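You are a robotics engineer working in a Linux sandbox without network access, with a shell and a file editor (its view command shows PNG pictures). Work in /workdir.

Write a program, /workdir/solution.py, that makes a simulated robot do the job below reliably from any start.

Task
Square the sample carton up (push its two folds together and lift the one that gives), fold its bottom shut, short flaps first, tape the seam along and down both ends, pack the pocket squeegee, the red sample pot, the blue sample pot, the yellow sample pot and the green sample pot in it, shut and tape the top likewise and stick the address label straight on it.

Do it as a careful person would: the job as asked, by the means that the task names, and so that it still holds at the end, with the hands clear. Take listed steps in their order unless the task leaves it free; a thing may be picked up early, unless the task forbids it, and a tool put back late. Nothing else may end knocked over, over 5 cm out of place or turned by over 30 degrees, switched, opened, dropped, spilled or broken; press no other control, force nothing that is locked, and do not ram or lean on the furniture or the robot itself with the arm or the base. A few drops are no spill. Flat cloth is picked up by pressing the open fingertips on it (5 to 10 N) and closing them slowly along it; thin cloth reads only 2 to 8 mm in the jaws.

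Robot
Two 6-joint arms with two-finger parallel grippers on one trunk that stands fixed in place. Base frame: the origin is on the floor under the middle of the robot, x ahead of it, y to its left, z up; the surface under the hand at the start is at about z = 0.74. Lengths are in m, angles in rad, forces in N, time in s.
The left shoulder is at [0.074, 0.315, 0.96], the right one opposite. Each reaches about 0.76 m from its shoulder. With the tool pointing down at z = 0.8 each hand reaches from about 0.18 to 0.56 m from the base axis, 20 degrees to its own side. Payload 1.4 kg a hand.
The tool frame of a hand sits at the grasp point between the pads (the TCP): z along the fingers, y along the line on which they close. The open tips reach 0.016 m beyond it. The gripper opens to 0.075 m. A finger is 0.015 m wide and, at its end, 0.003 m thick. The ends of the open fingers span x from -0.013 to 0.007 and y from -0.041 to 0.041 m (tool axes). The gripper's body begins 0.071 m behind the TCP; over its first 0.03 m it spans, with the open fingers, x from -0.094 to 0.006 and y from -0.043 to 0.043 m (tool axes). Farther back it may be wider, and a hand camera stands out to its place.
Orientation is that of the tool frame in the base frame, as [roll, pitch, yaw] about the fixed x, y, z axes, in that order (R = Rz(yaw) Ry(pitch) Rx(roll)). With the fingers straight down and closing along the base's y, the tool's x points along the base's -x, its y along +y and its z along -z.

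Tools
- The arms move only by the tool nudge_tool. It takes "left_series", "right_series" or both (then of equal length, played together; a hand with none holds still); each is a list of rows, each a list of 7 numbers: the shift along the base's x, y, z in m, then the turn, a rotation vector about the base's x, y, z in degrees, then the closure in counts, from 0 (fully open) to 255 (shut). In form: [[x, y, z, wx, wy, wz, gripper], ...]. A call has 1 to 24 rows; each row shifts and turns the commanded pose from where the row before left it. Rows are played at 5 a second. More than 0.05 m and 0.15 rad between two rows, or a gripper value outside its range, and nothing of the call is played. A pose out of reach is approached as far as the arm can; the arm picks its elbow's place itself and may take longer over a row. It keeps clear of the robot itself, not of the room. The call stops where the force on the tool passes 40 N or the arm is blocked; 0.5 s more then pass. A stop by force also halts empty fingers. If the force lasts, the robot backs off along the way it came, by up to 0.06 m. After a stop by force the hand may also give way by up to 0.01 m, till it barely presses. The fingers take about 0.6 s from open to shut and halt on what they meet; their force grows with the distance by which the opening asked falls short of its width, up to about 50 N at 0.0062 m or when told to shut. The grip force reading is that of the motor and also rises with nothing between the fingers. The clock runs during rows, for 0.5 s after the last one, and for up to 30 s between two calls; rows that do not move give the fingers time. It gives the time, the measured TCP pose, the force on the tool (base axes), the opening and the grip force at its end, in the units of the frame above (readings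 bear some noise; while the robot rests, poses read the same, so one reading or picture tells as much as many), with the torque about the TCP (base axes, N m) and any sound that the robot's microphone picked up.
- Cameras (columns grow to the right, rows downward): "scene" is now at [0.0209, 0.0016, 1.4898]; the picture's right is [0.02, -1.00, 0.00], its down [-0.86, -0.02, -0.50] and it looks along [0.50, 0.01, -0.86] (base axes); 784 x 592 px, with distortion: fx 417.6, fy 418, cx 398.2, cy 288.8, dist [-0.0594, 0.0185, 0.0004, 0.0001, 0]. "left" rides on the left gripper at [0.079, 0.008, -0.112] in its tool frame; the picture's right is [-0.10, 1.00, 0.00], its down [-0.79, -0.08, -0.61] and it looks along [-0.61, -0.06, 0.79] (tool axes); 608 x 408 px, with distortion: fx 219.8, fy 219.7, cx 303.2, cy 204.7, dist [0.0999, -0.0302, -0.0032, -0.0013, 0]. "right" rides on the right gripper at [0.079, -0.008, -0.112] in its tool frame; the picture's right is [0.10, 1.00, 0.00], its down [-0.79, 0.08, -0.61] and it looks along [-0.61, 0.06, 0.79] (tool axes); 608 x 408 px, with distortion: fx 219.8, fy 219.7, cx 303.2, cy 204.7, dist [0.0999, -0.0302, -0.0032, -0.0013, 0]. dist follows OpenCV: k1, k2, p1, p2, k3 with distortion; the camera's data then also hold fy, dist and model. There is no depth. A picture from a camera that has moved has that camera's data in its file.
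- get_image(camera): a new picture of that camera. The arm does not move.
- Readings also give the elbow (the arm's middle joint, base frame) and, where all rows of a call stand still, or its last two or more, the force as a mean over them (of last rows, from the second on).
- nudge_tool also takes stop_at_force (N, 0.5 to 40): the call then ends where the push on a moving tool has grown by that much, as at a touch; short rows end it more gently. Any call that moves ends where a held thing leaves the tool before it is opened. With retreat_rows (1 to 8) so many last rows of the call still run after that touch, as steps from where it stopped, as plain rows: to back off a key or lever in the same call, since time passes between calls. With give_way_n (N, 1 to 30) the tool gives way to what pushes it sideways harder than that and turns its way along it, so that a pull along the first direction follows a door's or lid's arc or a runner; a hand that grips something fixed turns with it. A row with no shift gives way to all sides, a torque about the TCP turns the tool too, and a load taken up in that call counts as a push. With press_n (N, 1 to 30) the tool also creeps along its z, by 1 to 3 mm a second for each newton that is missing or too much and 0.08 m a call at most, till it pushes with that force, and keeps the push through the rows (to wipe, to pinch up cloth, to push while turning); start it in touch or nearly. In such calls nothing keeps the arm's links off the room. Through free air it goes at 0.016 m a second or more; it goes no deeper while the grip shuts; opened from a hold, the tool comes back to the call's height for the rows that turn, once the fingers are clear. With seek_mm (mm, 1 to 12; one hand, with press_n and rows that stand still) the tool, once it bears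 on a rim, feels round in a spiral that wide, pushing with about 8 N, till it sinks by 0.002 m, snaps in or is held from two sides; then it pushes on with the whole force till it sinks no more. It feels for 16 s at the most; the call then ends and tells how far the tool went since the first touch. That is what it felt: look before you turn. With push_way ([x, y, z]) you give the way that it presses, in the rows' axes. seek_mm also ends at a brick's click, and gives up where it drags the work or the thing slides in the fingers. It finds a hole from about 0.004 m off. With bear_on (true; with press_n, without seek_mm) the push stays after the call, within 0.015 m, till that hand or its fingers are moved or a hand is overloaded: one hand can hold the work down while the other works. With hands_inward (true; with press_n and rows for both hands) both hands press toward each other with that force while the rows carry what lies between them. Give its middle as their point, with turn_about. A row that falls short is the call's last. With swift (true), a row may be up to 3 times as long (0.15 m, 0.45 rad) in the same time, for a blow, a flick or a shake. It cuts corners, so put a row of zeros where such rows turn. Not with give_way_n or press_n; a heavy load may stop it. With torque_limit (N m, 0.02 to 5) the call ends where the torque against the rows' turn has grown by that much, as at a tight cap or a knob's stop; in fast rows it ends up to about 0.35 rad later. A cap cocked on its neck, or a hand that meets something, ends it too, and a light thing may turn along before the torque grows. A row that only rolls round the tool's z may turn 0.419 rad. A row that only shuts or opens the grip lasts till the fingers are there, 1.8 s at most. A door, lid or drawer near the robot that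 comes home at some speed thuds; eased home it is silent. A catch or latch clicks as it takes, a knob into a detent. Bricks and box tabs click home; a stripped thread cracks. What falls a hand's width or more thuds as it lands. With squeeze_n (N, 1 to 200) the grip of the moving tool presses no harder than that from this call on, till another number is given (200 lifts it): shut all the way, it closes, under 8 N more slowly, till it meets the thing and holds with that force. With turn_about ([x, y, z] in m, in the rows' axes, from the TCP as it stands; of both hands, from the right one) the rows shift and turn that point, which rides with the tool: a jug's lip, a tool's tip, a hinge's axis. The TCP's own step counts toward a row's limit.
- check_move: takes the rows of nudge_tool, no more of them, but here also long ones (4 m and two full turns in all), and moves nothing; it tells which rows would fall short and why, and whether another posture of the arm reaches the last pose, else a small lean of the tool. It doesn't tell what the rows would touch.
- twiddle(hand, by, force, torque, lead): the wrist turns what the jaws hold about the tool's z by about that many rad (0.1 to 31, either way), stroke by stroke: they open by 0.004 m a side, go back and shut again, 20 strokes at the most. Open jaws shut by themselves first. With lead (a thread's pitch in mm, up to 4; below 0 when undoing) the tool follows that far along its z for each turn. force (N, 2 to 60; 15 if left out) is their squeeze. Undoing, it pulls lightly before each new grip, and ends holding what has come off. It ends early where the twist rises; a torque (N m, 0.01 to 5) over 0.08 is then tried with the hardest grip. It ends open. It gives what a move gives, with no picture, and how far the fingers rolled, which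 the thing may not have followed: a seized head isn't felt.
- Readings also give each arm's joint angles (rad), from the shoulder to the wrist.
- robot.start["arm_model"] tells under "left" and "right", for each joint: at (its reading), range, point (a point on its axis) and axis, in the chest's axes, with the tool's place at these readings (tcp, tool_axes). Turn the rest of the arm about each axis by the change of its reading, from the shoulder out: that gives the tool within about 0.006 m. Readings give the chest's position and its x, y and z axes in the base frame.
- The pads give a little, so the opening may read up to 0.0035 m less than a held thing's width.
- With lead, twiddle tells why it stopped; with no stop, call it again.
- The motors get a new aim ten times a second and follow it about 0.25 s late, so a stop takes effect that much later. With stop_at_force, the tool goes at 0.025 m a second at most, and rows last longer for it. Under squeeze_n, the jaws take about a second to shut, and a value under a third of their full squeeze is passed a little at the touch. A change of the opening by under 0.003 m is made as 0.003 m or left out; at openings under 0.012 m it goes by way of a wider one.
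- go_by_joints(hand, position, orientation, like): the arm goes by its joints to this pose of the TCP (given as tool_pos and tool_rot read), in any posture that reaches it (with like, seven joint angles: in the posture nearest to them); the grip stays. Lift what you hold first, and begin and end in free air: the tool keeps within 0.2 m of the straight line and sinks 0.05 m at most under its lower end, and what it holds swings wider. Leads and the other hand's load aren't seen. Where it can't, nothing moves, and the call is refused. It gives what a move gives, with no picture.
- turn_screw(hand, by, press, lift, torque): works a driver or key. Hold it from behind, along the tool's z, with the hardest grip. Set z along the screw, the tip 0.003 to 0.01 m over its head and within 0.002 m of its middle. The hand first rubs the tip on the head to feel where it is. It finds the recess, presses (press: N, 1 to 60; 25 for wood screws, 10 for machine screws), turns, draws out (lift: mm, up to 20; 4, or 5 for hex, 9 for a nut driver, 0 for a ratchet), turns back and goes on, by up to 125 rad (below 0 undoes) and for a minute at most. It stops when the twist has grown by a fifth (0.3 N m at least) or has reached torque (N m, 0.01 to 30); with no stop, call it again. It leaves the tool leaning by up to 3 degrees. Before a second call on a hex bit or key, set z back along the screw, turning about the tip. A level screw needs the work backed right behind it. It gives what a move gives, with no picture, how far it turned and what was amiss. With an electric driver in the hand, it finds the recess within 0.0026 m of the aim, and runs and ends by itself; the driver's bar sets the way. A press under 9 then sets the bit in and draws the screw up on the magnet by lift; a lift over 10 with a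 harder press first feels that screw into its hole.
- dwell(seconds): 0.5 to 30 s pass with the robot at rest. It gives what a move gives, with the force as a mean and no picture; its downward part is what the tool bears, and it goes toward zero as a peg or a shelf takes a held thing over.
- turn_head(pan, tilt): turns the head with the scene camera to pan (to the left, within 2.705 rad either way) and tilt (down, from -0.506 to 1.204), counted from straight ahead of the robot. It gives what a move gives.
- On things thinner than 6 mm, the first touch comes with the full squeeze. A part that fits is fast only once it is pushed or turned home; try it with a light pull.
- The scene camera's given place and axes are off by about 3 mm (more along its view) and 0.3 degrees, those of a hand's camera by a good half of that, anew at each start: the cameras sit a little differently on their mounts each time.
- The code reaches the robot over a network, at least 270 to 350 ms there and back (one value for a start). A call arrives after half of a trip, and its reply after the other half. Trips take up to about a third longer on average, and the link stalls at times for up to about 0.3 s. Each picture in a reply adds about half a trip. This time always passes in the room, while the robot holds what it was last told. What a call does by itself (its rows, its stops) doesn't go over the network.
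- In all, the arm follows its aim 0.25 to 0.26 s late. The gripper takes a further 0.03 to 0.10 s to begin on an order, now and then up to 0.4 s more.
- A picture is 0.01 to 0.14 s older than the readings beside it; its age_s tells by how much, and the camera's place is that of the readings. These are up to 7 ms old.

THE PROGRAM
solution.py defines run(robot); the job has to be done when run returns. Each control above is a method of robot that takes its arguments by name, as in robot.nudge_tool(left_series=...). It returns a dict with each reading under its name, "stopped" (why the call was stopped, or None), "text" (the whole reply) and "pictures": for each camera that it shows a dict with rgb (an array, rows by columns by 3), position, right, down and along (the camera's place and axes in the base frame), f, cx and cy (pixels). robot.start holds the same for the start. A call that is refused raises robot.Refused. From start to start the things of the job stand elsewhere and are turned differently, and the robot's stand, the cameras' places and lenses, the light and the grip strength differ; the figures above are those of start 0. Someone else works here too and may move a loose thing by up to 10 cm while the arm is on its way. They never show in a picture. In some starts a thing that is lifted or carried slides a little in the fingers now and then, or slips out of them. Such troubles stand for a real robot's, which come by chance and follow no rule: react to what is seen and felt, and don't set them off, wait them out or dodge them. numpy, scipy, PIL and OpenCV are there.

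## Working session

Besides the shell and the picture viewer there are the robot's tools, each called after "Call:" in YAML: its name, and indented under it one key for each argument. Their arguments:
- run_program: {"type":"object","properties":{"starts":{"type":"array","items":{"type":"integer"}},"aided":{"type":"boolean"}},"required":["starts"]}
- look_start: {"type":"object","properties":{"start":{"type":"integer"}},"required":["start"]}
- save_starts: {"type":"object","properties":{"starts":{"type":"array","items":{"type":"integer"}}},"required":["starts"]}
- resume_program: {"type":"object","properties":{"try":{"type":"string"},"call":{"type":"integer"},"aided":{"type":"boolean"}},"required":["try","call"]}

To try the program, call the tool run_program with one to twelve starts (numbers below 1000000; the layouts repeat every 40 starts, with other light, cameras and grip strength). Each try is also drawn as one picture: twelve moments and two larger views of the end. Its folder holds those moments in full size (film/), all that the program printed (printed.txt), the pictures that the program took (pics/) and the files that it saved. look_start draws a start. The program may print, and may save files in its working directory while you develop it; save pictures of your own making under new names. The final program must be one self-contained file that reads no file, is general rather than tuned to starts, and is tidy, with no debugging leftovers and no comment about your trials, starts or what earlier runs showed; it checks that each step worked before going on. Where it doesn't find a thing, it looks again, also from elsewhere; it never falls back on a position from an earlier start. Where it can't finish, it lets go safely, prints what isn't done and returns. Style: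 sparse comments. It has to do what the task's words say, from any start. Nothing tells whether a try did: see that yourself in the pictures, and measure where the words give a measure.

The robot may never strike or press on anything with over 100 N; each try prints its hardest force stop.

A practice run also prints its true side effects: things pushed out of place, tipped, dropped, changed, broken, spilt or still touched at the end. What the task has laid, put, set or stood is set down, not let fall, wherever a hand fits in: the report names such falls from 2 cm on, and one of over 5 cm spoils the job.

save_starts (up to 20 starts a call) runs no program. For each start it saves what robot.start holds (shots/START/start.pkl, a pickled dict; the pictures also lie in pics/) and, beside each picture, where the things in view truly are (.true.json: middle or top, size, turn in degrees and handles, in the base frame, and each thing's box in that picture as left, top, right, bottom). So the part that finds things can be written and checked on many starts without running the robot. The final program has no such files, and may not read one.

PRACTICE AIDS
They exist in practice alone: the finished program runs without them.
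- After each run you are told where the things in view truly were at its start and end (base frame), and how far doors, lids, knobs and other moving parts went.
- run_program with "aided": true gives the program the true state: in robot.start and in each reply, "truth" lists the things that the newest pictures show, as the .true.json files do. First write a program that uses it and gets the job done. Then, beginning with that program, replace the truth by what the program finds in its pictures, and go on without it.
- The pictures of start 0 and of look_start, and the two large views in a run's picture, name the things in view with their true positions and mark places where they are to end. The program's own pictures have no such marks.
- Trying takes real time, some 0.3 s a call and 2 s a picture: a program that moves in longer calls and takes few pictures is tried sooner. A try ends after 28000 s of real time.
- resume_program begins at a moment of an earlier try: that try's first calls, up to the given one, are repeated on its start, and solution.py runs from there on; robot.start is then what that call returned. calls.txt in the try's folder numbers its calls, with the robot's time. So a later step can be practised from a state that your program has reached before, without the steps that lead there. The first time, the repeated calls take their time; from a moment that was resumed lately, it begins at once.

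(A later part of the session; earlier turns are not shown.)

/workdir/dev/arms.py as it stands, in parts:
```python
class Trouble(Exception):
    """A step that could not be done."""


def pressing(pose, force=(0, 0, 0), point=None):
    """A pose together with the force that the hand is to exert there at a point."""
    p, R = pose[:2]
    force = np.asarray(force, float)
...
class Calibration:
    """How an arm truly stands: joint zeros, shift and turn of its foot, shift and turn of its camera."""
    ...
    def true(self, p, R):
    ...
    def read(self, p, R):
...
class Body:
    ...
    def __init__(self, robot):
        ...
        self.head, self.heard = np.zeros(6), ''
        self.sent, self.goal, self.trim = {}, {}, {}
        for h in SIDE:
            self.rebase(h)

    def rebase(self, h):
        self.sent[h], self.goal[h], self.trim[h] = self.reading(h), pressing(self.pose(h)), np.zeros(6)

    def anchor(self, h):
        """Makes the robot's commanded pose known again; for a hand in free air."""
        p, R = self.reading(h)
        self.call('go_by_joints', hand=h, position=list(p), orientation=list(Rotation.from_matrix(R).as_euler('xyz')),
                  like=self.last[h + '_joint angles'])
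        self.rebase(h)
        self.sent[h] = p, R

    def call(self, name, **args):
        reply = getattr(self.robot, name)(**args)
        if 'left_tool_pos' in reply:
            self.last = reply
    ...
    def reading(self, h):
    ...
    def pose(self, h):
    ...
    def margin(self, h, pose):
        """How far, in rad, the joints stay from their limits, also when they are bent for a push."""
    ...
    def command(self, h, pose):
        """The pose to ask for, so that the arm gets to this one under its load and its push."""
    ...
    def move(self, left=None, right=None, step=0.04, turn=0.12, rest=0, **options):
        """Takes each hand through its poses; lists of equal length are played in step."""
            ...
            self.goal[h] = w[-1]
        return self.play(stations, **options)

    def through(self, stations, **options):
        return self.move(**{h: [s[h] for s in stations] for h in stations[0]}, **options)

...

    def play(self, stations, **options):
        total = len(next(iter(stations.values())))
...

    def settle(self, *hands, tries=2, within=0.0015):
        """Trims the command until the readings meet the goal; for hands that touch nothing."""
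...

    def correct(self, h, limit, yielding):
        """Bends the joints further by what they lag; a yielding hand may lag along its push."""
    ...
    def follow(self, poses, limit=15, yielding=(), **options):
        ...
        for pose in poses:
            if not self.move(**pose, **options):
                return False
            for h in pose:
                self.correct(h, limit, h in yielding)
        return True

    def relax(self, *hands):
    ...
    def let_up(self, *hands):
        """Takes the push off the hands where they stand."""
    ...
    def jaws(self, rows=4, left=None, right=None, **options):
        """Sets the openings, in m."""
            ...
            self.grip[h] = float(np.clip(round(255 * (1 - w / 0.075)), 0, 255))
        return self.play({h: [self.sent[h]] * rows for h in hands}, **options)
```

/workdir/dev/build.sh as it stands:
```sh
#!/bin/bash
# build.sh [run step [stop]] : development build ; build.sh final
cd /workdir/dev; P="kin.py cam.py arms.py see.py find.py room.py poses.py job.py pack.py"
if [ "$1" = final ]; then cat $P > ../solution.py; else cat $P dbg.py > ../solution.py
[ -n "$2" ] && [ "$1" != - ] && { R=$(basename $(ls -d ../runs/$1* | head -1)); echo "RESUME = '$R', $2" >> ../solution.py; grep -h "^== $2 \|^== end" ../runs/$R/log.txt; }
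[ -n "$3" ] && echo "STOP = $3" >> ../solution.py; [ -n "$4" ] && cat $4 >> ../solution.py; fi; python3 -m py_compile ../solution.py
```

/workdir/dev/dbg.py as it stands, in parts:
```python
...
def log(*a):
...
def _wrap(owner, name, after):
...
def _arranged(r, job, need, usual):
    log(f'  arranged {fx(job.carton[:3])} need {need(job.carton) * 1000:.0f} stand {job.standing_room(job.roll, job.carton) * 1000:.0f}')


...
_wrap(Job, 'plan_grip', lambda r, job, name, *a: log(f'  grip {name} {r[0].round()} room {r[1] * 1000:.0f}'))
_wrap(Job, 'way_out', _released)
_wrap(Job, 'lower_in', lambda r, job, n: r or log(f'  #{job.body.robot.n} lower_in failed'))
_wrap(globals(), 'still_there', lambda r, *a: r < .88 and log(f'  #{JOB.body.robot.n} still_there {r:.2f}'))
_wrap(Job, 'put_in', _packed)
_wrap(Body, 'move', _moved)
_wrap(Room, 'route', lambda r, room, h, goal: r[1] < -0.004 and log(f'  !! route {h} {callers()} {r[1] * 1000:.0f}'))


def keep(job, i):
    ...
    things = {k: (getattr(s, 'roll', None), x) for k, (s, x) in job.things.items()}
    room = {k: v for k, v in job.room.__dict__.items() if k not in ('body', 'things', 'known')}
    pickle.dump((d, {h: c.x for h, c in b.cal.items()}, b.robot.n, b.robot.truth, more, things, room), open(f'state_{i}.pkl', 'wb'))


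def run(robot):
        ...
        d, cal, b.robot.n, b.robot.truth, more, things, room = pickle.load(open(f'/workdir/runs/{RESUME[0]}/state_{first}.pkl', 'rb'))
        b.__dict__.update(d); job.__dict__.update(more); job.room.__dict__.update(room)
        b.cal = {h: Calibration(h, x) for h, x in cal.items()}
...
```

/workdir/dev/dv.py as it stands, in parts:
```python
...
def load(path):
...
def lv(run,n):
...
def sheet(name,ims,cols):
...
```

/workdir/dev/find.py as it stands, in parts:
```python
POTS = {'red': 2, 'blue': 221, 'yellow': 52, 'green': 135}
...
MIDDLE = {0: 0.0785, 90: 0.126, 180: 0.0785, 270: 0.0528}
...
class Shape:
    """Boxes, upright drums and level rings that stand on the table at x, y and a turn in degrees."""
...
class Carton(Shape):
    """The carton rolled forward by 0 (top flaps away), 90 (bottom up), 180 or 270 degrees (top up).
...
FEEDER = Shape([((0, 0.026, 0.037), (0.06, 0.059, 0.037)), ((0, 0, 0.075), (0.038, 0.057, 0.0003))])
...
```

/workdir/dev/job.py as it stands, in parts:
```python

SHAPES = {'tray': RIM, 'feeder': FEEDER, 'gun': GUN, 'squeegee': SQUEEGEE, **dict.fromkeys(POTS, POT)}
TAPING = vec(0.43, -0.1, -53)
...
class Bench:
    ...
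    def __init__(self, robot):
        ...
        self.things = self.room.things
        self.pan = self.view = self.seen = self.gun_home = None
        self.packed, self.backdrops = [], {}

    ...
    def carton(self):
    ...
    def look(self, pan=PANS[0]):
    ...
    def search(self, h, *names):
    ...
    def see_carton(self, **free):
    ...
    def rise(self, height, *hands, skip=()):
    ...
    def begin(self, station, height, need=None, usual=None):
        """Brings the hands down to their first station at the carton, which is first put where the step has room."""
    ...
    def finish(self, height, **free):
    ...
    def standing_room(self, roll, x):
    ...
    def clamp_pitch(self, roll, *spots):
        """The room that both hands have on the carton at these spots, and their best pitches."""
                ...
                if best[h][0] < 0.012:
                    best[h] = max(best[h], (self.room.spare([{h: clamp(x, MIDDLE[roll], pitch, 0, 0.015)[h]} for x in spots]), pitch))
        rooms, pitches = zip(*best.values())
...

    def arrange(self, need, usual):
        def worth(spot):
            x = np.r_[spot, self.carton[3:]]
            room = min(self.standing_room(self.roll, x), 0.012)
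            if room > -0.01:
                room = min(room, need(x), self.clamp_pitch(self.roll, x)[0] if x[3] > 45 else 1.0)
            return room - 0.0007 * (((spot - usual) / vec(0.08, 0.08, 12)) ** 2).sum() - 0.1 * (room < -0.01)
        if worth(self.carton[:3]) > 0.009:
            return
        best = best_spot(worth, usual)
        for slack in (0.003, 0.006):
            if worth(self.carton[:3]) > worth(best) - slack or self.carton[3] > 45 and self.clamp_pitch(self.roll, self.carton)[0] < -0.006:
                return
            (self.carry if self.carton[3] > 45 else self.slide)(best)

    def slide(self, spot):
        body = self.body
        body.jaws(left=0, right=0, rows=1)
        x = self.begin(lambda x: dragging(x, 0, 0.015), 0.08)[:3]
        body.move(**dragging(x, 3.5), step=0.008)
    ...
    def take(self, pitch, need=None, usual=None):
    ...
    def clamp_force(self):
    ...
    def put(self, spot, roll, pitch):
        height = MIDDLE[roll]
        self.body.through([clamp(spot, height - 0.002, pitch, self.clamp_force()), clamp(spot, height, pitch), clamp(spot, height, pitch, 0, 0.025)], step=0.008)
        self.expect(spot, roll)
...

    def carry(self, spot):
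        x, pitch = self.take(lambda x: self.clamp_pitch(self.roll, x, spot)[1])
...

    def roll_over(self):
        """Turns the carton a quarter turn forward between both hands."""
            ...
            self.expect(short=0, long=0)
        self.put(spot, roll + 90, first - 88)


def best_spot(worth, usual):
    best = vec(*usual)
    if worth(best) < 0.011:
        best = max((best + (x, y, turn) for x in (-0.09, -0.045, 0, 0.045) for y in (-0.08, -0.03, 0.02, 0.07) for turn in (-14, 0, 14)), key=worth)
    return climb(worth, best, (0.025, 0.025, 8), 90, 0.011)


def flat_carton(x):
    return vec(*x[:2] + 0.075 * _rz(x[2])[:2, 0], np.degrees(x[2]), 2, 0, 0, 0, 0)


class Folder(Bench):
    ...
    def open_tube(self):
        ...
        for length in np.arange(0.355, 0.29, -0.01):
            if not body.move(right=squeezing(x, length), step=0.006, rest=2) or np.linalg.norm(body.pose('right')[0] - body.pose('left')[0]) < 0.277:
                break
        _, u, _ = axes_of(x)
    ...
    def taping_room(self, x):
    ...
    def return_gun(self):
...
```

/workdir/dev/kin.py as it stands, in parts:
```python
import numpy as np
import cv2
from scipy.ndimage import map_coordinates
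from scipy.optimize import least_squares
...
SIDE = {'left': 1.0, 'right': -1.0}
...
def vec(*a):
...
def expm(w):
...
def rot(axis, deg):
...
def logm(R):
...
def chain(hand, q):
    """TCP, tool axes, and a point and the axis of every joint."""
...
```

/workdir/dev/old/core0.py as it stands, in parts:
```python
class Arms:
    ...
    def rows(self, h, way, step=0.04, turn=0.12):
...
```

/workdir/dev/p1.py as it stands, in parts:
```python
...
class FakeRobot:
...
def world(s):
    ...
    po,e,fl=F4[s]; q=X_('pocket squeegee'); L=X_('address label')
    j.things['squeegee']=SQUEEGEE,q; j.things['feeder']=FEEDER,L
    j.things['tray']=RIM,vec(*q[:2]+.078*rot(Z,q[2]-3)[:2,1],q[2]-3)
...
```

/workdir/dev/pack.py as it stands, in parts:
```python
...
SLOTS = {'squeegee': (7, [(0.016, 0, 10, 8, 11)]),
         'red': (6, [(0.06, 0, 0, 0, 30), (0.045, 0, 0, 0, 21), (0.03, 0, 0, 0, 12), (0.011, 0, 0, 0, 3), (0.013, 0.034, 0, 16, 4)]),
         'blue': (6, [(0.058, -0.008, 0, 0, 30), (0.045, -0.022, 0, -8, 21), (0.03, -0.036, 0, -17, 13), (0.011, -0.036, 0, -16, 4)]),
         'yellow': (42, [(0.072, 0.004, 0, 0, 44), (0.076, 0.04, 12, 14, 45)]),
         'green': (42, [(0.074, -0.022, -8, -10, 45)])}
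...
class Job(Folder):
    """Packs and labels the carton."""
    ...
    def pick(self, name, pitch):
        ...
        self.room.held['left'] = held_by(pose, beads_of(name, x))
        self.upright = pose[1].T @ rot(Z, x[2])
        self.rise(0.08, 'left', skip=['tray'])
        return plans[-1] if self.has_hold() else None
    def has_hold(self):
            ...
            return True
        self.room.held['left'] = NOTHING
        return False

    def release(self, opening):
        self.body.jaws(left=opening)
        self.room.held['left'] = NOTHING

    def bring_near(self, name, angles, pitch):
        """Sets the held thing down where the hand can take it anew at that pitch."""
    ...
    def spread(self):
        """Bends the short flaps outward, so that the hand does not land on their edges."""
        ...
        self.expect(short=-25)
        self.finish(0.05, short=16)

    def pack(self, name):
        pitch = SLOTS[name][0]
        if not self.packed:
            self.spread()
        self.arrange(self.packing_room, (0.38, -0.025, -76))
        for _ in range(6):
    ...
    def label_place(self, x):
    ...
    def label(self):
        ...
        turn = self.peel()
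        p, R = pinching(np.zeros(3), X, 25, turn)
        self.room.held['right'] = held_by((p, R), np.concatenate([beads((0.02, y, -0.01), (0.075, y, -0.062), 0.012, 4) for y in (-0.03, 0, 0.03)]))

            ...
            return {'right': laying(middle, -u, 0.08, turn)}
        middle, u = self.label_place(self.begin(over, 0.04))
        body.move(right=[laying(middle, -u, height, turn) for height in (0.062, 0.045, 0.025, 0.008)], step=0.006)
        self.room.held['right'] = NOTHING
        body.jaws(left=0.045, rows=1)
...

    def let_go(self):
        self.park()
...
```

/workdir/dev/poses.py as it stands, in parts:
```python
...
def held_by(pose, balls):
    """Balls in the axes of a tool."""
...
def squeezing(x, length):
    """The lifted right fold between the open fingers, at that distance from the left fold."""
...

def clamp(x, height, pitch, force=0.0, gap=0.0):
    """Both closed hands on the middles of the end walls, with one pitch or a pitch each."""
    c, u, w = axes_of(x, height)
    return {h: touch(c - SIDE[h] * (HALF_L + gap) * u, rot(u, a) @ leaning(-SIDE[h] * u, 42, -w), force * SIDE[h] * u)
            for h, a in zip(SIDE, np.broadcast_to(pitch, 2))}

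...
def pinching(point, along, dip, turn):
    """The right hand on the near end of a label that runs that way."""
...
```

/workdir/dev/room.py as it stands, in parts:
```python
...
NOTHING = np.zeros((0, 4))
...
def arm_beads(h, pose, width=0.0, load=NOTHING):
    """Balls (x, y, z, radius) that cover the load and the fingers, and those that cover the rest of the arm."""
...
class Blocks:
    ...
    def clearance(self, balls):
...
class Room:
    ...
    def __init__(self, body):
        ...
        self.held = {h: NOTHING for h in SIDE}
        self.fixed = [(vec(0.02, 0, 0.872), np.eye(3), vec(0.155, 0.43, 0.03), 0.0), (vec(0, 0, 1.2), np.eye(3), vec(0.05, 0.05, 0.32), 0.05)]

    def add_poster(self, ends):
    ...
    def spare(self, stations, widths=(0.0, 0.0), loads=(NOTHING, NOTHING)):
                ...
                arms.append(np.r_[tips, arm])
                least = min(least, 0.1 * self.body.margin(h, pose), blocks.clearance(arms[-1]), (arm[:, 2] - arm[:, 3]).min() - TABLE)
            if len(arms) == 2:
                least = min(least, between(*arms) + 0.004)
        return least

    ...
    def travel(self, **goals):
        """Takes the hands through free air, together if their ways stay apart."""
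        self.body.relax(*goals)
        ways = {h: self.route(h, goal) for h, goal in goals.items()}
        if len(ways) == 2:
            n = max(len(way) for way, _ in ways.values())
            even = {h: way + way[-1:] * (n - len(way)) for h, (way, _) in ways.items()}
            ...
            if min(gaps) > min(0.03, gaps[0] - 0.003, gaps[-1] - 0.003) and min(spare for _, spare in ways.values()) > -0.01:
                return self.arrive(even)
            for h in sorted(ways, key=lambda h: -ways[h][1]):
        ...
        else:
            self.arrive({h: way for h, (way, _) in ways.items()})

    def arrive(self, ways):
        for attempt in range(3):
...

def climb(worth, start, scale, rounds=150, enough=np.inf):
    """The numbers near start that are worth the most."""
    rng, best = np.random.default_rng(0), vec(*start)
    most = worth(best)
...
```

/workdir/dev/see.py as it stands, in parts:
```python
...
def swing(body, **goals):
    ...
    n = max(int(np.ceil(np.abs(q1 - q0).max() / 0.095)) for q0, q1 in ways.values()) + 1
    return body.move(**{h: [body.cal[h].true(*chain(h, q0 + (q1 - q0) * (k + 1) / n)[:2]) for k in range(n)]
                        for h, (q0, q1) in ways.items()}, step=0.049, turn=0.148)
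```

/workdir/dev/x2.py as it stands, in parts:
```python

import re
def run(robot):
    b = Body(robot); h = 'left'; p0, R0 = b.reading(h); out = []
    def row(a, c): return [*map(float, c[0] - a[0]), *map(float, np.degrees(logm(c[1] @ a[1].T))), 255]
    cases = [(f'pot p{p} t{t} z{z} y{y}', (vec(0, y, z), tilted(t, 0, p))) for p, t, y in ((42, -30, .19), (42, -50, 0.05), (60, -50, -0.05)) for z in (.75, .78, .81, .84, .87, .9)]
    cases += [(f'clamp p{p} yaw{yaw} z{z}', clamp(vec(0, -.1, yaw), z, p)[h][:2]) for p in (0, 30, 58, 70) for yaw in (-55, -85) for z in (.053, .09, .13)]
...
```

```bash
cd /workdir/dev; python3 - <<'EOF'
from dv import *
a=lv('065',825); b=lv('065',813)
sheet('b',[a.rgb[...,::-1],b.rgb[100:508,176:784,::-1]],2)
EOF
ls old | tr '\n' ' '
```

```text
Q.npy cal1.pkl cal1.py cal2.py cal3.py core0.py dbg.py e1.py e10.py e11.py e12.py e13.py e14.py e15.py e16.py e17.py e18.py e19.py e2.py e20.py e21.py e22.py e23.py e24.py e25.py e26.py e27.py e3.py e4.py e5.py e6.py e7.py e8.py e9.py geo.py gun.py job.py k1.py k10.py k11.py k12.py k2.py k3.py k4.py k5.py k6.py k7.py k8.py k9.py t1.py t2.py t3.py 
```

View /workdir/pics/b.png

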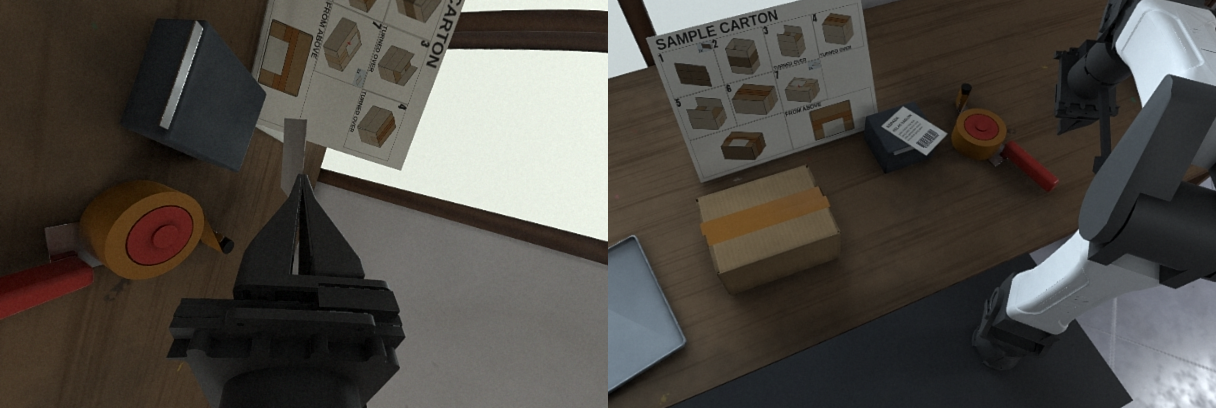

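```bash
cd /workdir/dev; cat > st.py <<'EOF'
from p1 import *
def state(run,i):
    j=Job(FakeRobot()); b=j.body
    d,cal,n,truth,more,things,room=pickle.load(open(glob.glob(f'/workdir/runs/{run}*/state_{i}.pkl')[0],'rb'))
    more.pop('backdrops'); j.__dict__.update(more); j.room.edge=room['edge']; j.room.fixed=j.room.fixed[:2]+room['fixed'][2:]
    b.cal={h:Calibration(h,x) for h,x in cal.items()}
    j.things.update({k:(SHAPES[k] if r is None else Carton(r),x) for k,(r,x) in things.items()}); j.truth=truth
    return j
def why(j,h,pose,width=0.,load=NOTHING):
    balls=np.concatenate(arm_beads(h,pose,width,load)); out={'joint':.1*j.body.margin(h,pose)}
    for name,bl in [('slab',j.room.fixed[:2]),('poster',j.room.fixed[2:])]+[(k,s.blocks(x)) for k,(s,x) in j.things.items() if k!='carton']:
        if bl:
            B=Blocks(bl); c=B.clearance(balls)
            if c<.03: out[f'{name}{int(np.argmin([B.clearance(b[None]) for b in balls]))-len(balls)}']=c
    return ' '.join(f'{k}:{v*1000:.0f}' for k,v in out.items() if v<.03)
EOF
python3 - <<'EOF'
from st import *
j=state('065',15); x=j.carton; spot=vec(.414,-.137,-57.3)
print(j.taping_room(x), j.clamp_pitch(270,x), j.clamp_pitch(270,spot), j.clamp_pitch(270,x,spot))
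for p in (-15,0,15,30,45,58,70):
    print(p,[why(j,h,clamp(s,MIDDLE[270],p,0,.025)[h]) for s in (x,spot) for h in SIDE])
EOF
```

```text
-0.01920863272717695 (np.float64(0.017925768040805944), (30, 45)) (np.float64(0.001166715113993303), (45, 30)) (np.float64(-0.005997660163665169), (45, 45))
-15 ['', 'joint:-66 poster-11:-32', '', 'joint:-49 poster-11:-31 feeder-36:23']
0 ['', 'joint:-25 poster-11:-43', 'slab-15:28', 'joint:-32 poster-11:-38 feeder-36:22']
15 ['slab-15:29', 'joint:13 poster-11:-48', 'slab-15:9', 'joint:3 poster-11:-20 feeder-36:20']
30 ['slab-15:17', 'poster-11:-18 feeder-15:18', 'slab-15:-2', 'poster-11:16 feeder-15:1']
45 ['slab-13:17', 'poster-11:12 feeder-15:9', 'slab-14:8', 'feeder-15:-6']
58 ['joint:23 slab-13:-13', 'feeder-15:10', 'slab-13:-20', 'feeder-18:-7']
70 ['joint:-10 slab-13:-34', 'joint:30 feeder-15:12', 'slab-13:-47', 'joint:25 feeder-36:-12']
```

```bash
cd /workdir/dev; python3 - <<'EOF'
from sub import sub
sub('kin.py','import numpy as np\nimport cv2\n','import re\n\nimport cv2\nimport numpy as np\n')
sub('arms.py','''    """A step that could not be done."""
''','''    """A step that could not be done."""


class Halted(Trouble):
    """A move that the robot cut short."""
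''')
s=open('arms.py').read()
a=s.index('    def play(self'); b=s.index('    def settle(self')
s=s[:a]+'''    def rows(self, h, way):
        """The rows that lead through commanded poses, and the pose after each."""
        rows, poses, (p, R) = [], [], self.sent[h]
        for p1, R1 in way:
            d, w = p1 - p, logm(R1 @ R.T)
            cut = min(1.0, 0.049 / (np.linalg.norm(d) + 1e-9), 0.148 / (np.linalg.norm(w) + 1e-9))
            rows.append([round(float(v), 6) for v in (*(d * cut), *np.degrees(w * cut), self.grip[h])])
            p, R = p + d * cut, expm(w * cut) @ R
            poses.append((p, R))
        return rows, poses

    def play(self, stations, **options):
        done, lost, total = 0, 0.0, len(next(iter(stations.values())))
        size = int(np.ceil(total / np.ceil(total / 24)))
        while done < total:
            parts = {h: self.rows(h, way[done:done + size]) for h, way in stations.items()}
            reply = self.call('nudge_tool', **{h + '_series': rows for h, (rows, _) in parts.items()}, **options)
            short = re.findall(r'(\\w+) hand out of reach.*?\\(row (\\d+).*?short by ([\\d.]+) m and ([\\d.]+) rad', reply['text'])
            count = min([size, total - done] + [int(row) for _, row, _, _ in short])
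            done += count
            lost += sum(float(shift) + 0.1 * float(turn) + 0.001 for _, _, shift, turn in short)
            self.sent.update({h: poses[count - 1] for h, (_, poses) in parts.items()})
            strayed = list(stations) if reply['stopped'] else [h for h, *_ in short]
            self.astray.update(SIDE if reply['stopped'] else strayed)
            if reply['stopped'] or lost > 0.013:
                for h in stations:
                    self.rebase(h, self.reading(h) if h in strayed else self.sent[h])
                raise Halted('an arm was stopped' if reply['stopped'] else 'a pose is out of reach')

'''+s[b:]
open('arms.py','w').write(s)
sub('arms.py','''        self.sent, self.goal, self.trim = {}, {}, {}
        for h in SIDE:
            self.rebase(h)

    def rebase(self, h):
        self.sent[h], self.goal[h], self.trim[h] = self.reading(h), pressing(self.pose(h)), np.zeros(6)
''','''        self.sent, self.goal, self.trim, self.astray = {}, {}, {}, set()
        for h in SIDE:
            self.rebase(h, self.reading(h))

    def rebase(self, h, sent):
        self.sent[h], self.goal[h], self.trim[h] = sent, pressing(self.pose(h)), np.zeros(6)
''')
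sub('arms.py','''        self.call('go_by_joints', hand=h, position=list(p), orientation=list(Rotation.from_matrix(R).as_euler('xyz')),
                  like=self.last[h + '_joint angles'])
        self.rebase(h)
        self.sent[h] = p, R
''','''        try:
            self.call('go_by_joints', hand=h, position=list(p), orientation=list(Rotation.from_matrix(R).as_euler('xyz')),
                      like=self.last[h + '_joint angles'])
        except self.robot.Refused:
            return
        self.rebase(h, (p, R))
        self.astray.discard(h)
''')
sub('arms.py','''        return self.play(stations, **options)

    def through(self, stations, **options):
        return self.move(''','''        self.play(stations, **options)

    def through(self, stations, **options):
        self.move(''')
sub('arms.py','''            if not self.move(**pose, **options):
                return False
            for h in pose:
                self.correct(h, limit, h in yielding)
        return True
''','''            self.move(**pose, **options)
            for h in pose:
                self.correct(h, limit, h in yielding)
''')
sub('arms.py','        return self.play({h: [self.sent[h]]','        self.play({h: [self.sent[h]]')
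sub('see.py','    return body.move(**{h: [body.cal[h].true(*chain(h, q0 + (q1 - q0) * (k + 1) / n)[:2]) for k in range(n)]\n                        for','    body.move(**{h: [body.cal[h].true(*chain(h, q0 + (q1 - q0) * (k + 1) / n)[:2]) for k in range(n)]\n                 for')
sub('room.py','''        self.fixed = [(vec(0.02, 0, 0.872), np.eye(3), vec(0.155, 0.43, 0.03), 0.0), (vec(0, 0, 1.2), np.eye(3), vec(0.05, 0.05, 0.32), 0.05)]
''','''        self.fixed = [(vec(0.02, 0, 0.77), np.eye(3), vec(0.148, 0.43, 0.102), 0.0), (vec(0, 0, 1.2), np.eye(3), vec(0.05, 0.05, 0.32), 0.05)]
        self.trunk = Blocks(self.fixed)
''')
sub('room.py','''                least = min(least, 0.1 * self.body.margin(h, pose), blocks.clearance(arms[-1]), (arm[:, 2] - arm[:, 3]).min() - TABLE)
''','''                least = min(least, 0.1 * self.body.margin(h, pose), blocks.clearance(arms[-1]), (arm[:, 2] - arm[:, 3]).min() - TABLE)
                if len(pose) > 2 and self.trunk.clearance(arm) < 0.02 + 0.004 * np.linalg.norm(pose[2][:3]):
                    least = min(least, self.trunk.clearance(arm_beads(h, self.body.command(h, pose))[1]) + 0.008)
''')
s=open('room.py').read()
a=s.index('    def arrive(self'); b=s.index('\n\ndef climb')
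s=s[:a].rstrip('\n')+'\n'+s[b:]
open('room.py','w').write(s)
sub('room.py','''        self.body.relax(*goals)
        ways =''','''        self.body.relax(*goals)
        for h in self.body.astray & set(goals):
            self.body.anchor(h)
        ways =''')
sub('room.py','return self.arrive(even)','return self.body.move(**even, step=0.049, turn=0.148)')
sub('room.py','self.arrive({h: way for h, (way, _) in ways.items()})','self.body.move(**{h: way for h, (way, _) in ways.items()}, step=0.049, turn=0.148)')
sub('job.py','''            if not body.move(right=squeezing(x, length), step=0.006, rest=2) or np.linalg.norm(''','''            body.move(right=squeezing(x, length), step=0.006, rest=2)
            if np.linalg.norm(''')
sub('job.py',"'feeder': FEEDER,","'feeder': BERTH,")
sub('poses.py','WELL = ','BERTH = Shape([((0, 0.026, 0.037), (0.062, 0.061, 0.039)), ((0, 0, 0.075), (0.044, 0.063, 0.006))])\nWELL = ')
EOF
grep -n "if .*body\.\(move\|follow\|jaws\|through\)\|= .*body\.\(move\|follow\|jaws\|through\)\|swing(" *.py | grep -v "^x\|^k[0-9]\|^f[0-9]" | cut -c1-150; cat p2.py
```

```text
job.py:89:        swing(body, **PARK)
job.py:100:                swing(body, **{h: pose})
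job.py:102:            swing(body, **{h: PARK[h]})
see.py:238:def swing(body, **goals):
from p1 import *
def parts(j,x):
    top,rim,wall,r=j.top(x),j.rim(x),HALF_L+.002+ROLLER_RADIUS,ROLLER_RADIUS; u=top[1]; gun=held_by((GRIP_AT,GRIP),GUN_BEADS)
    S=[(f'e{k}',{'left':on_seam(top,18),'right':rolling(top,*w)},(.036,.024),gun) for k,w in enumerate(((wall+.015,-.055,5),(wall,.018,8),(.025,r,15,-8*Z)))]
    S+=[(f'l{k}',{'left':on_corner(top,12),'right':rolling(top,*w)},(0,.024),gun) for k,w in enumerate(((-.095,r,34,-6*Z),(-wall-.006,-.012,47),(-wall,-.058,47,4*u),(-wall-.02,-.05,32)))]
    S+=[(f'f{k}',s,(0,0),NOTHING) for k,s in enumerate([{'left':on_far_flap(rim,-22),'right':on_flap_root(rim,16)},{'left':on_far_flap(rim,88,.6)},{'left':holding_far_flap(rim,88,1.05),'right':on_near_flap(rim,-22)}])]
    out=[]
    G={'slab':j.room.fixed[:2],'poster':j.room.fixed[2:],**{n:j.room.known[n][1] for n in j.things if n!='carton'}}
    for tag,st,W,g in S:
        A={}
        for h,p in st.items():
            A[h]=np.concatenate(arm_beads(h,p,W[h=='right'],g if h=='right' else NOTHING))
            q=j.body.cal[h].joints(*p[:2])[0]
            out.append((.1*j.body.margin(h,p),f'{tag}{h[0]}.j{np.argmin(np.minimum(q-Q_MIN,Q_MAX-q))+1}'))
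            out+=[(Blocks(b).clearance(A[h]),f'{tag}{h[0]}.{n}') for n,b in G.items()]
        if len(A)==2: out.append((between(*A.values())+.004,tag+'.arms'))
    out+=[(j.standing_room(j.roll,x),'stand'),(j.clamp_pitch(j.roll,x)[0],'clamp')]
    return ' '.join(f'{n}:{v*1000:.0f}' for v,n in sorted(out)[:7])
for s in map(int,sys.argv[1:]):
    j=world(s); j.carry=j.slide=lambda spot:j.expect(spot)
    for roll in (90,270):
        j.expect((.41,-.06,-90),roll,90); j.arrange(j.taping_room,TAPING); print(s,roll,np.round(j.carton[:3],3),parts(j,j.carton))
```

```bash
cd /workdir/dev; python3 - <<'EOF'
from sub import sub
s=open('job.py').read()
a=s.index('    def arrange(self'); b=s.index('    def slide(self')
s=s[:a]+'''    def arrange(self, need, usual):
        """Puts the carton where a step has the room that it needs, near its usual spot."""
        upright = self.carton[3] > 45

        def worth(spot, clamped=upright):
            x = np.r_[spot, self.carton[3:]]
            room = min(self.standing_room(self.roll, x), 0.012)
            if room > -0.01:
                room = min(room, need(x), self.clamp_pitch(self.roll, x)[0] if clamped else 1.0)
            return room - 0.0007 * (((spot - usual) / vec(0.08, 0.08, 12)) ** 2).sum() - 0.1 * (room < -0.01)
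        if worth(self.carton[:3], False) > 0.008:
            return
        best = best_spot(worth, usual)
        for slack in (0.003, 0.005, 0.008):
            if worth(self.carton[:3], False) > worth(best) - slack or upright and self.clamp_pitch(self.roll, self.carton)[0] < -0.008:
                return
            (self.carry if upright else self.slide)(best)

'''+s[b:]
a=s.index('    def carry(self'); b=s.index('    def roll_over(self')
s=s[:a]+'''    def carry(self, goal):
        """Carries the carton toward a spot, as far as the hands have room without a new hold."""
        x = self.carton[:3]
        enough = min(0.008, *(self.clamp_pitch(self.roll, y)[0] for y in (x, goal))) - 0.002
        spot = next((y for y in np.linspace(goal, x, 4)[:3] if self.clamp_pitch(self.roll, x, y)[0] > enough), (x + goal) / 2)
        x, pitch = self.take(lambda x: self.clamp_pitch(self.roll, x, spot)[1])
        height, force, weight = MIDDLE[self.roll] + 0.018, self.clamp_force(), 0.6 * len(self.packed)
        self.body.through([clamp(y, height, pitch, force, weight=weight) for y in np.linspace(x[:3], spot, 5)], step=0.012, turn=0.05)
        self.put(spot, self.roll, pitch)

'''+s[b:]
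open('job.py','w').write(s)
sub('poses.py','def clamp(x, height, pitch, force=0.0, gap=0.0):','def clamp(x, height, pitch, force=0.0, gap=0.0, weight=0.0):')
sub('poses.py','42, -w), force * SIDE[h] * u)\n','42, -w), force * SIDE[h] * u + weight / 2 * Z)\n')
sub('job.py','clamp(x, MIDDLE[roll], pitch, 0, 0.015)[h]','clamp(x, MIDDLE[roll], pitch, 0, 0.018)[h]')
sub('job.py','clamp(spot, height, pitch, 0, 0.025)]','clamp(spot, height, pitch, 0, 0.022)]')
sub('job.py','''        self.put(spot, roll + 90, first - 88)
''','''        self.put(spot, roll + 90, first - 88)

    def roll_to(self, roll):
        while self.roll < roll:
            self.roll_over()

    def see_afresh(self):
        """Finds the carton after a step went wrong, with those angles free that may have changed."""
        x = self.carton
        if self.roll:
            self.see_carton(short=20 * (x[[4, 6]].max() < 20), long=16 * (x[[5, 7]].min() > 55))
        else:
            self.see_carton(walls=16)
''')
sub('pack.py','''        p, R = pinching(np.zeros(3), X, 25, turn)
        self.room.held['right'] = held_by((p, R), np''','''        self.room.held['right'] = held_by(pinching(np.zeros(3), X, 25, turn), np''')
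sub('pack.py','''        middle, u = self.label_place(self.begin(over, 0.04))
''','''        middle, u = self.label_place(self.begin(over, 0.04))
        self.look()
''')
s=open('pack.py').read()
a=s.index('    def let_go(self')
s=s[:a]+'''    def lay_down(self):
        if self.in_hand and self.has_hold():
            self.bring_near(*self.in_hand, SLOTS[self.in_hand[0]][0])
        if self.body.load['right'][0]:
            self.return_gun()

    def let_go(self):
        """Takes the hands off the work and lays down what they hold."""
        busy = [h for h in SIDE if self.body.pose(h)[0][2] < PARK[h][0][2] - 0.02 or self.body.goal[h][2].any()]
        for action in [lambda: self.body.let_up(*busy), lambda: self.rise(0.08, *busy)] * bool(busy) + [self.lay_down, self.park, self.park]:
            try:
                action()
            except (Trouble, self.body.robot.Refused):
                continue

    def attempt(self, step):
        """Does a step, if need be once more from where the things then stand."""
        for tries_left in (2, 1, 0):
            try:
                if tries_left < 2 and self.seen:
                    self.see_afresh()
                return step()
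            except (Trouble, self.body.robot.Refused):
                self.let_go()
                if not tries_left:
                    raise

    def steps(self):
        closing = [('fold the short {} flaps', self.fold_short), ('fold the long {} flaps', self.fold_long), ('tape the {}', self.tape)]
        return ([('look round', self.take_stock), ('square the carton', self.square_up), ('turn it bottom up', lambda: self.roll_to(90))]
                + [(text.format('bottom'), step) for text, step in closing] + [('stand it upright', lambda: self.roll_to(270)), ('open its top', self.spread)]
                + [(f'pack the {name}' + ' pot' * (name in POTS), lambda name=name: self.pack(name)) for name in SLOTS]
                + [(text.format('top'), step) for text, step in closing] + [('stick the label on', self.label)])


def run(robot):
    job = Job(robot)
    steps = job.steps()
    for i, (_, step) in enumerate(steps):
        try:
            job.attempt(step)
        except (Trouble, robot.Refused) as trouble:
            print(f'Stopped, as {trouble}. Not done:', '; '.join(text for text, _ in steps[i:]))
            return
'''
open('pack.py','w').write(s)
sub('pack.py','''        if not self.packed:
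            self.spread()
''','''        if name not in self.things:
            self.search('left', name)
''')
sub('pack.py','''        self.finish(0.05, short=16)
''','''        if self.finish(0.05, short=16)[[5, 7]].max() > -8:
            raise Trouble('the top flaps do not stay open')
''')
sub('pack.py','''        self.upright = pose[1].T @ rot(Z, x[2])
''','''        self.in_hand, self.upright = (name, plans[-1]), pose[1].T @ rot(Z, x[2])
''')
sub('pack.py','''        self.room.held['left'] = NOTHING
        return False''','''        self.in_hand, self.room.held['left'] = None, NOTHING
        return False''')
sub('pack.py','''        self.body.jaws(left=opening)
        self.room.held['left'] = NOTHING''','''        self.body.jaws(left=opening)
        self.in_hand, self.room.held['left'] = None, NOTHING''')
sub('job.py','self.pan = self.view = self.seen = self.gun_home = None','self.pan = self.view = self.seen = self.gun_home = self.in_hand = self.upright = None')
sub('dbg.py','            step()\n','            job.attempt(step)\n')
sub('dbg.py',"_wrap(Body, 'move', _moved)","""_wrap(Body, 'move', _moved)
_let_go = Job.let_go
Job.let_go = lambda job: (log(f'  ** #{job.body.robot.n} TROUBLE', sys.exc_info()[1], '<'.join(f.name for f in traceback.extract_tb(sys.exc_info()[2])[::-1] if f.name[0] not in '_<')), _let_go(job))""")
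sub('dbg.py',"stand {job.standing_room(job.roll, job.carton) * 1000:.0f}')","stand {job.standing_room(job.roll, job.carton) * 1000:.0f} clamp {job.clamp_pitch(job.roll, job.carton)[0] * 1000:.0f}')")
sub('dbg.py',"if k not in ('body', 'things', 'known')}","if k not in ('body', 'things', 'known', 'trunk')}")
sub('dbg.py',"job.room.__dict__.update(room)","room['fixed'][:2] = job.room.fixed; job.room.__dict__.update(room)")
sub('dbg.py',"_wrap(Job, 'way_out', _released)\n","")
sub('p1.py',"j.things['feeder']=FEEDER","j.things['feeder']=BERTH")
EOF
./build.sh - 0 99; (python3 p1.py $(seq 0 19) > /tmp/a.txt & python3 p1.py $(seq 20 39) > /tmp/b.txt; wait); cat /tmp/a.txt /tmp/b.txt | sed 's/ (28, 9)//'
```

```text
 0 e212 p584 |sq 338,-114,-94:12 |tp 430,-130,-53:12 |pk 380,-25,-76:13 |tp 394,-156,-59:14 |lb 410,-60,-90:40 8 3s
 1 e218 p578 |sq 366,-53,-95:14 |tp 430,-130,-53:12 |pk 380,-25,-76:13 |tp 415,-82,-55:6 |lb 410,-60,-90:39 8 4s
 2 e214 p568 |sq 355,-68,-98:8 |tp 433,-114,-51:13 |pk 380,-25,-76:13 |tp 407,-108,-57:11 |lb 365,-40,-90:26 7 (28, 22) 4s
 3 e286 p696 |sq 440,-121,-96:16 |tp 430,-130,-53:12 |pk 400,-10,-73:10 |tp 430,-100,-53:15 |lb 410,-60,-90:14 8 2s
 4 e216 p600 |sq 347,-205,-95:13 |tp 430,-130,-53:12 |pk 338,-54,-86:13 |tp 430,-100,-53:13 |lb 410,-60,-90:25 8 2s
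 5 e282 p692 |sq 380,-120,-95:21 |tp 430,-130,-53:12 |pk 425,45,-76:15 |tp 430,-80,-53:13 |lb 410,-60,-90:16 8 2s
 6 e286 p696 |sq 425,-134,-107:14 |tp 430,-130,-53:12 |pk 395,-18,-77:6 |tp 430,-100,-53:15 |lb 410,-60,-90:14 8 2s
 7 e238 p648 |sq 380,-120,-95:20 |tp 430,-130,-53:12 |pk 380,-25,-76:13 |tp 440,-62,-51:11 |lb 410,-60,-90:38 8 3s
 8 e314 p724 |sq 397,-205,-99:13 |tp 465,-114,-49:14 |pk 420,7,-66:1 |tp 433,-130,-53:12 |lb 455,-90,-90:21 8 2s
 9 e282 p692 |sq 380,-120,-95:21 |tp 430,-130,-53:12 |pk 425,45,-76:15 |tp 430,-100,-53:15 |lb 410,-60,-90:16 8 1s
10 e274 p684 |sq 448,-45,-93:9 |tp 430,-130,-53:12 |pk 425,45,-76:15 |tp 430,-100,-53:15 |lb 410,-60,-90:20 8 1s
11 e232 p642 |sq 380,-100,-100:15 |tp 430,-130,-53:12 |pk 380,-25,-76:13 |tp 432,-66,-52:11 |lb 410,-60,-90:40 8 4s
12 e214 p593 |sq 348,-85,-96:12 |tp 430,-130,-53:12 |pk 380,-25,-76:13 |tp 398,-156,-59:14 |lb 410,-60,-90:40 8 3s
13 e212 p530 |sq 332,-177,-97:4 |tp 391,-179,-58:15 |pk 335,-55,-76:14 |tp 365,-171,-65:12 |lb 410,-60,-90:16 8 (36, 9) 5s
14 e282 p732 |sq 380,-200,-95:20 |tp 430,-130,-53:12 |pk 400,-26,-57:12 |tp 430,-100,-53:15 |lb 410,-90,-90:16 8 3s
15 e214 p598 |sq 351,-194,-101:8 |tp 430,-130,-53:12 |pk 324,-84,-83:6 |tp 398,-156,-59:14 |lb 455,-90,-90:19 8 4s
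16 e214 p583 |sq 362,-132,-100:8 |tp 430,-130,-53:12 |pk 380,-25,-76:13 |tp 394,-156,-59:13 |lb 410,-60,-90:31 8 3s
17 e278 p688 |sq 380,-120,-95:20 |tp 430,-130,-53:12 |pk 425,45,-76:15 |tp 430,-100,-53:15 |lb 410,-60,-90:18 8 1s
18 e284 p719 |sq 380,-120,-95:20 |tp 430,-130,-53:12 |pk 407,40,-73:14 |tp 430,-100,-53:15 |lb 410,-60,-90:15 8 2s
19 e214 p584 |sq 382,-131,-101:13 |tp 430,-130,-53:12 |pk 350,-47,-87:12 |tp 394,-131,-60:12 |lb 410,-60,-90:31 8 5s
20 e286 p696 |sq 380,-120,-95:19 |tp 430,-130,-53:12 |pk 425,45,-76:15 |tp 430,-100,-53:15 |lb 410,-60,-90:14 8 1s
21 e236 p688 |sq 335,-200,-95:12 |tp 430,-130,-53:12 |pk 357,-38,-63:13 |tp 430,-100,-53:15 |lb 410,-90,-90:26 8 2s
22 e312 p722 |sq 425,-100,-95:29 |tp 430,-130,-53:11 |pk 431,54,-77:12 |tp 430,-100,-53:11 |lb 455,-40,-90:24 8 2s
23 e214 p600 |sq 380,-120,-95:13 |tp 430,-130,-53:12 |pk 380,-25,-76:13 |tp 430,-100,-53:13 |lb 410,-60,-90:40 8 1s
24 e214 p579 |sq 400,-105,-105:15 |tp 408,-134,-54:15 |pk 380,-25,-76:13 |tp 398,-135,-60:14 |lb 410,-60,-90:31 8 2s
25 e214 p600 |sq 335,-200,-95:12 |tp 430,-130,-53:12 |pk 335,-55,-76:13 |tp 430,-100,-53:13 |lb 410,-60,-90:35 8 2s
26 e284 p694 |sq 380,-120,-95:20 |tp 430,-130,-53:12 |pk 405,-7,-67:12 |tp 430,-100,-53:15 |lb 410,-60,-90:15 8 2s
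27 e238 p648 |sq 348,-76,-96:13 |tp 408,-134,-54:15 |pk 380,-25,-76:13 |tp 416,-79,-55:6 |lb 410,-60,-90:36 8 4s
28 e282 p692 |sq 380,-150,-95:11 |tp 430,-130,-53:12 |pk 401,-10,-69:11 |tp 430,-100,-53:15 |lb 410,-60,-90:16 8 2s
29 e232 p642 |sq 407,-222,-106:9 |tp 430,-130,-53:12 |pk 351,-69,-66:12 |tp 430,-130,-53:14 |lb 365,-90,-90:13 8 4s
30 e214 p645 |sq 335,-200,-95:12 |tp 430,-130,-53:12 |pk 380,-25,-76:13 |tp 421,-94,-55:11 |lb 410,-60,-90:40 8 3s
31 e214 p657 |sq 424,-61,-106:14 |tp 408,-134,-54:14 |pk 380,-25,-76:13 |tp 410,-106,-57:12 |lb 410,-60,-90:28 8 4s
32 e214 p584 |sq 348,-76,-96:13 |tp 430,-130,-53:12 |pk 380,-25,-76:13 |tp 396,-121,-58:10 |lb 410,-60,-90:34 8 4s
33 e216 p551 |sq 316,-35,-89:7 |tp 397,-78,-53:-1 |pk 380,-25,-76:12 |tp 417,-71,-53:-5 |lb 365,-40,-90:16 7 (28, 22) 6s
34 e284 p677 |sq 380,-150,-95:19 |tp 430,-130,-53:12 |pk 399,-13,-72:10 |tp 430,-100,-53:15 |lb 410,-60,-90:15 8 2s
35 e234 p644 |sq 335,-200,-95:12 |tp 430,-130,-53:12 |pk 380,-25,-76:13 |tp 420,-87,-55:11 |lb 410,-60,-90:40 8 4s
36 e214 p600 |sq 327,-159,-93:12 |tp 430,-130,-53:12 |pk 335,-55,-76:13 |tp 430,-80,-53:13 |lb 410,-90,-90:35 8 5s
37 e216 p626 |sq 342,-186,-96:15 |tp 430,-130,-53:12 |pk 335,-55,-76:12 |tp 430,-100,-53:15 |lb 410,-60,-90:34 8 2s
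38 e216 p611 |sq 380,-50,-100:14 |tp 430,-130,-53:12 |pk 380,-25,-76:13 |tp 415,-82,-55:6 |lb 410,-60,-90:39 8 4s
39 e286 p696 |sq 380,-200,-95:19 |tp 430,-130,-53:12 |pk 404,-7,-67:12 |tp 430,-100,-53:15 |lb 410,-60,-90:14 8 2s
```

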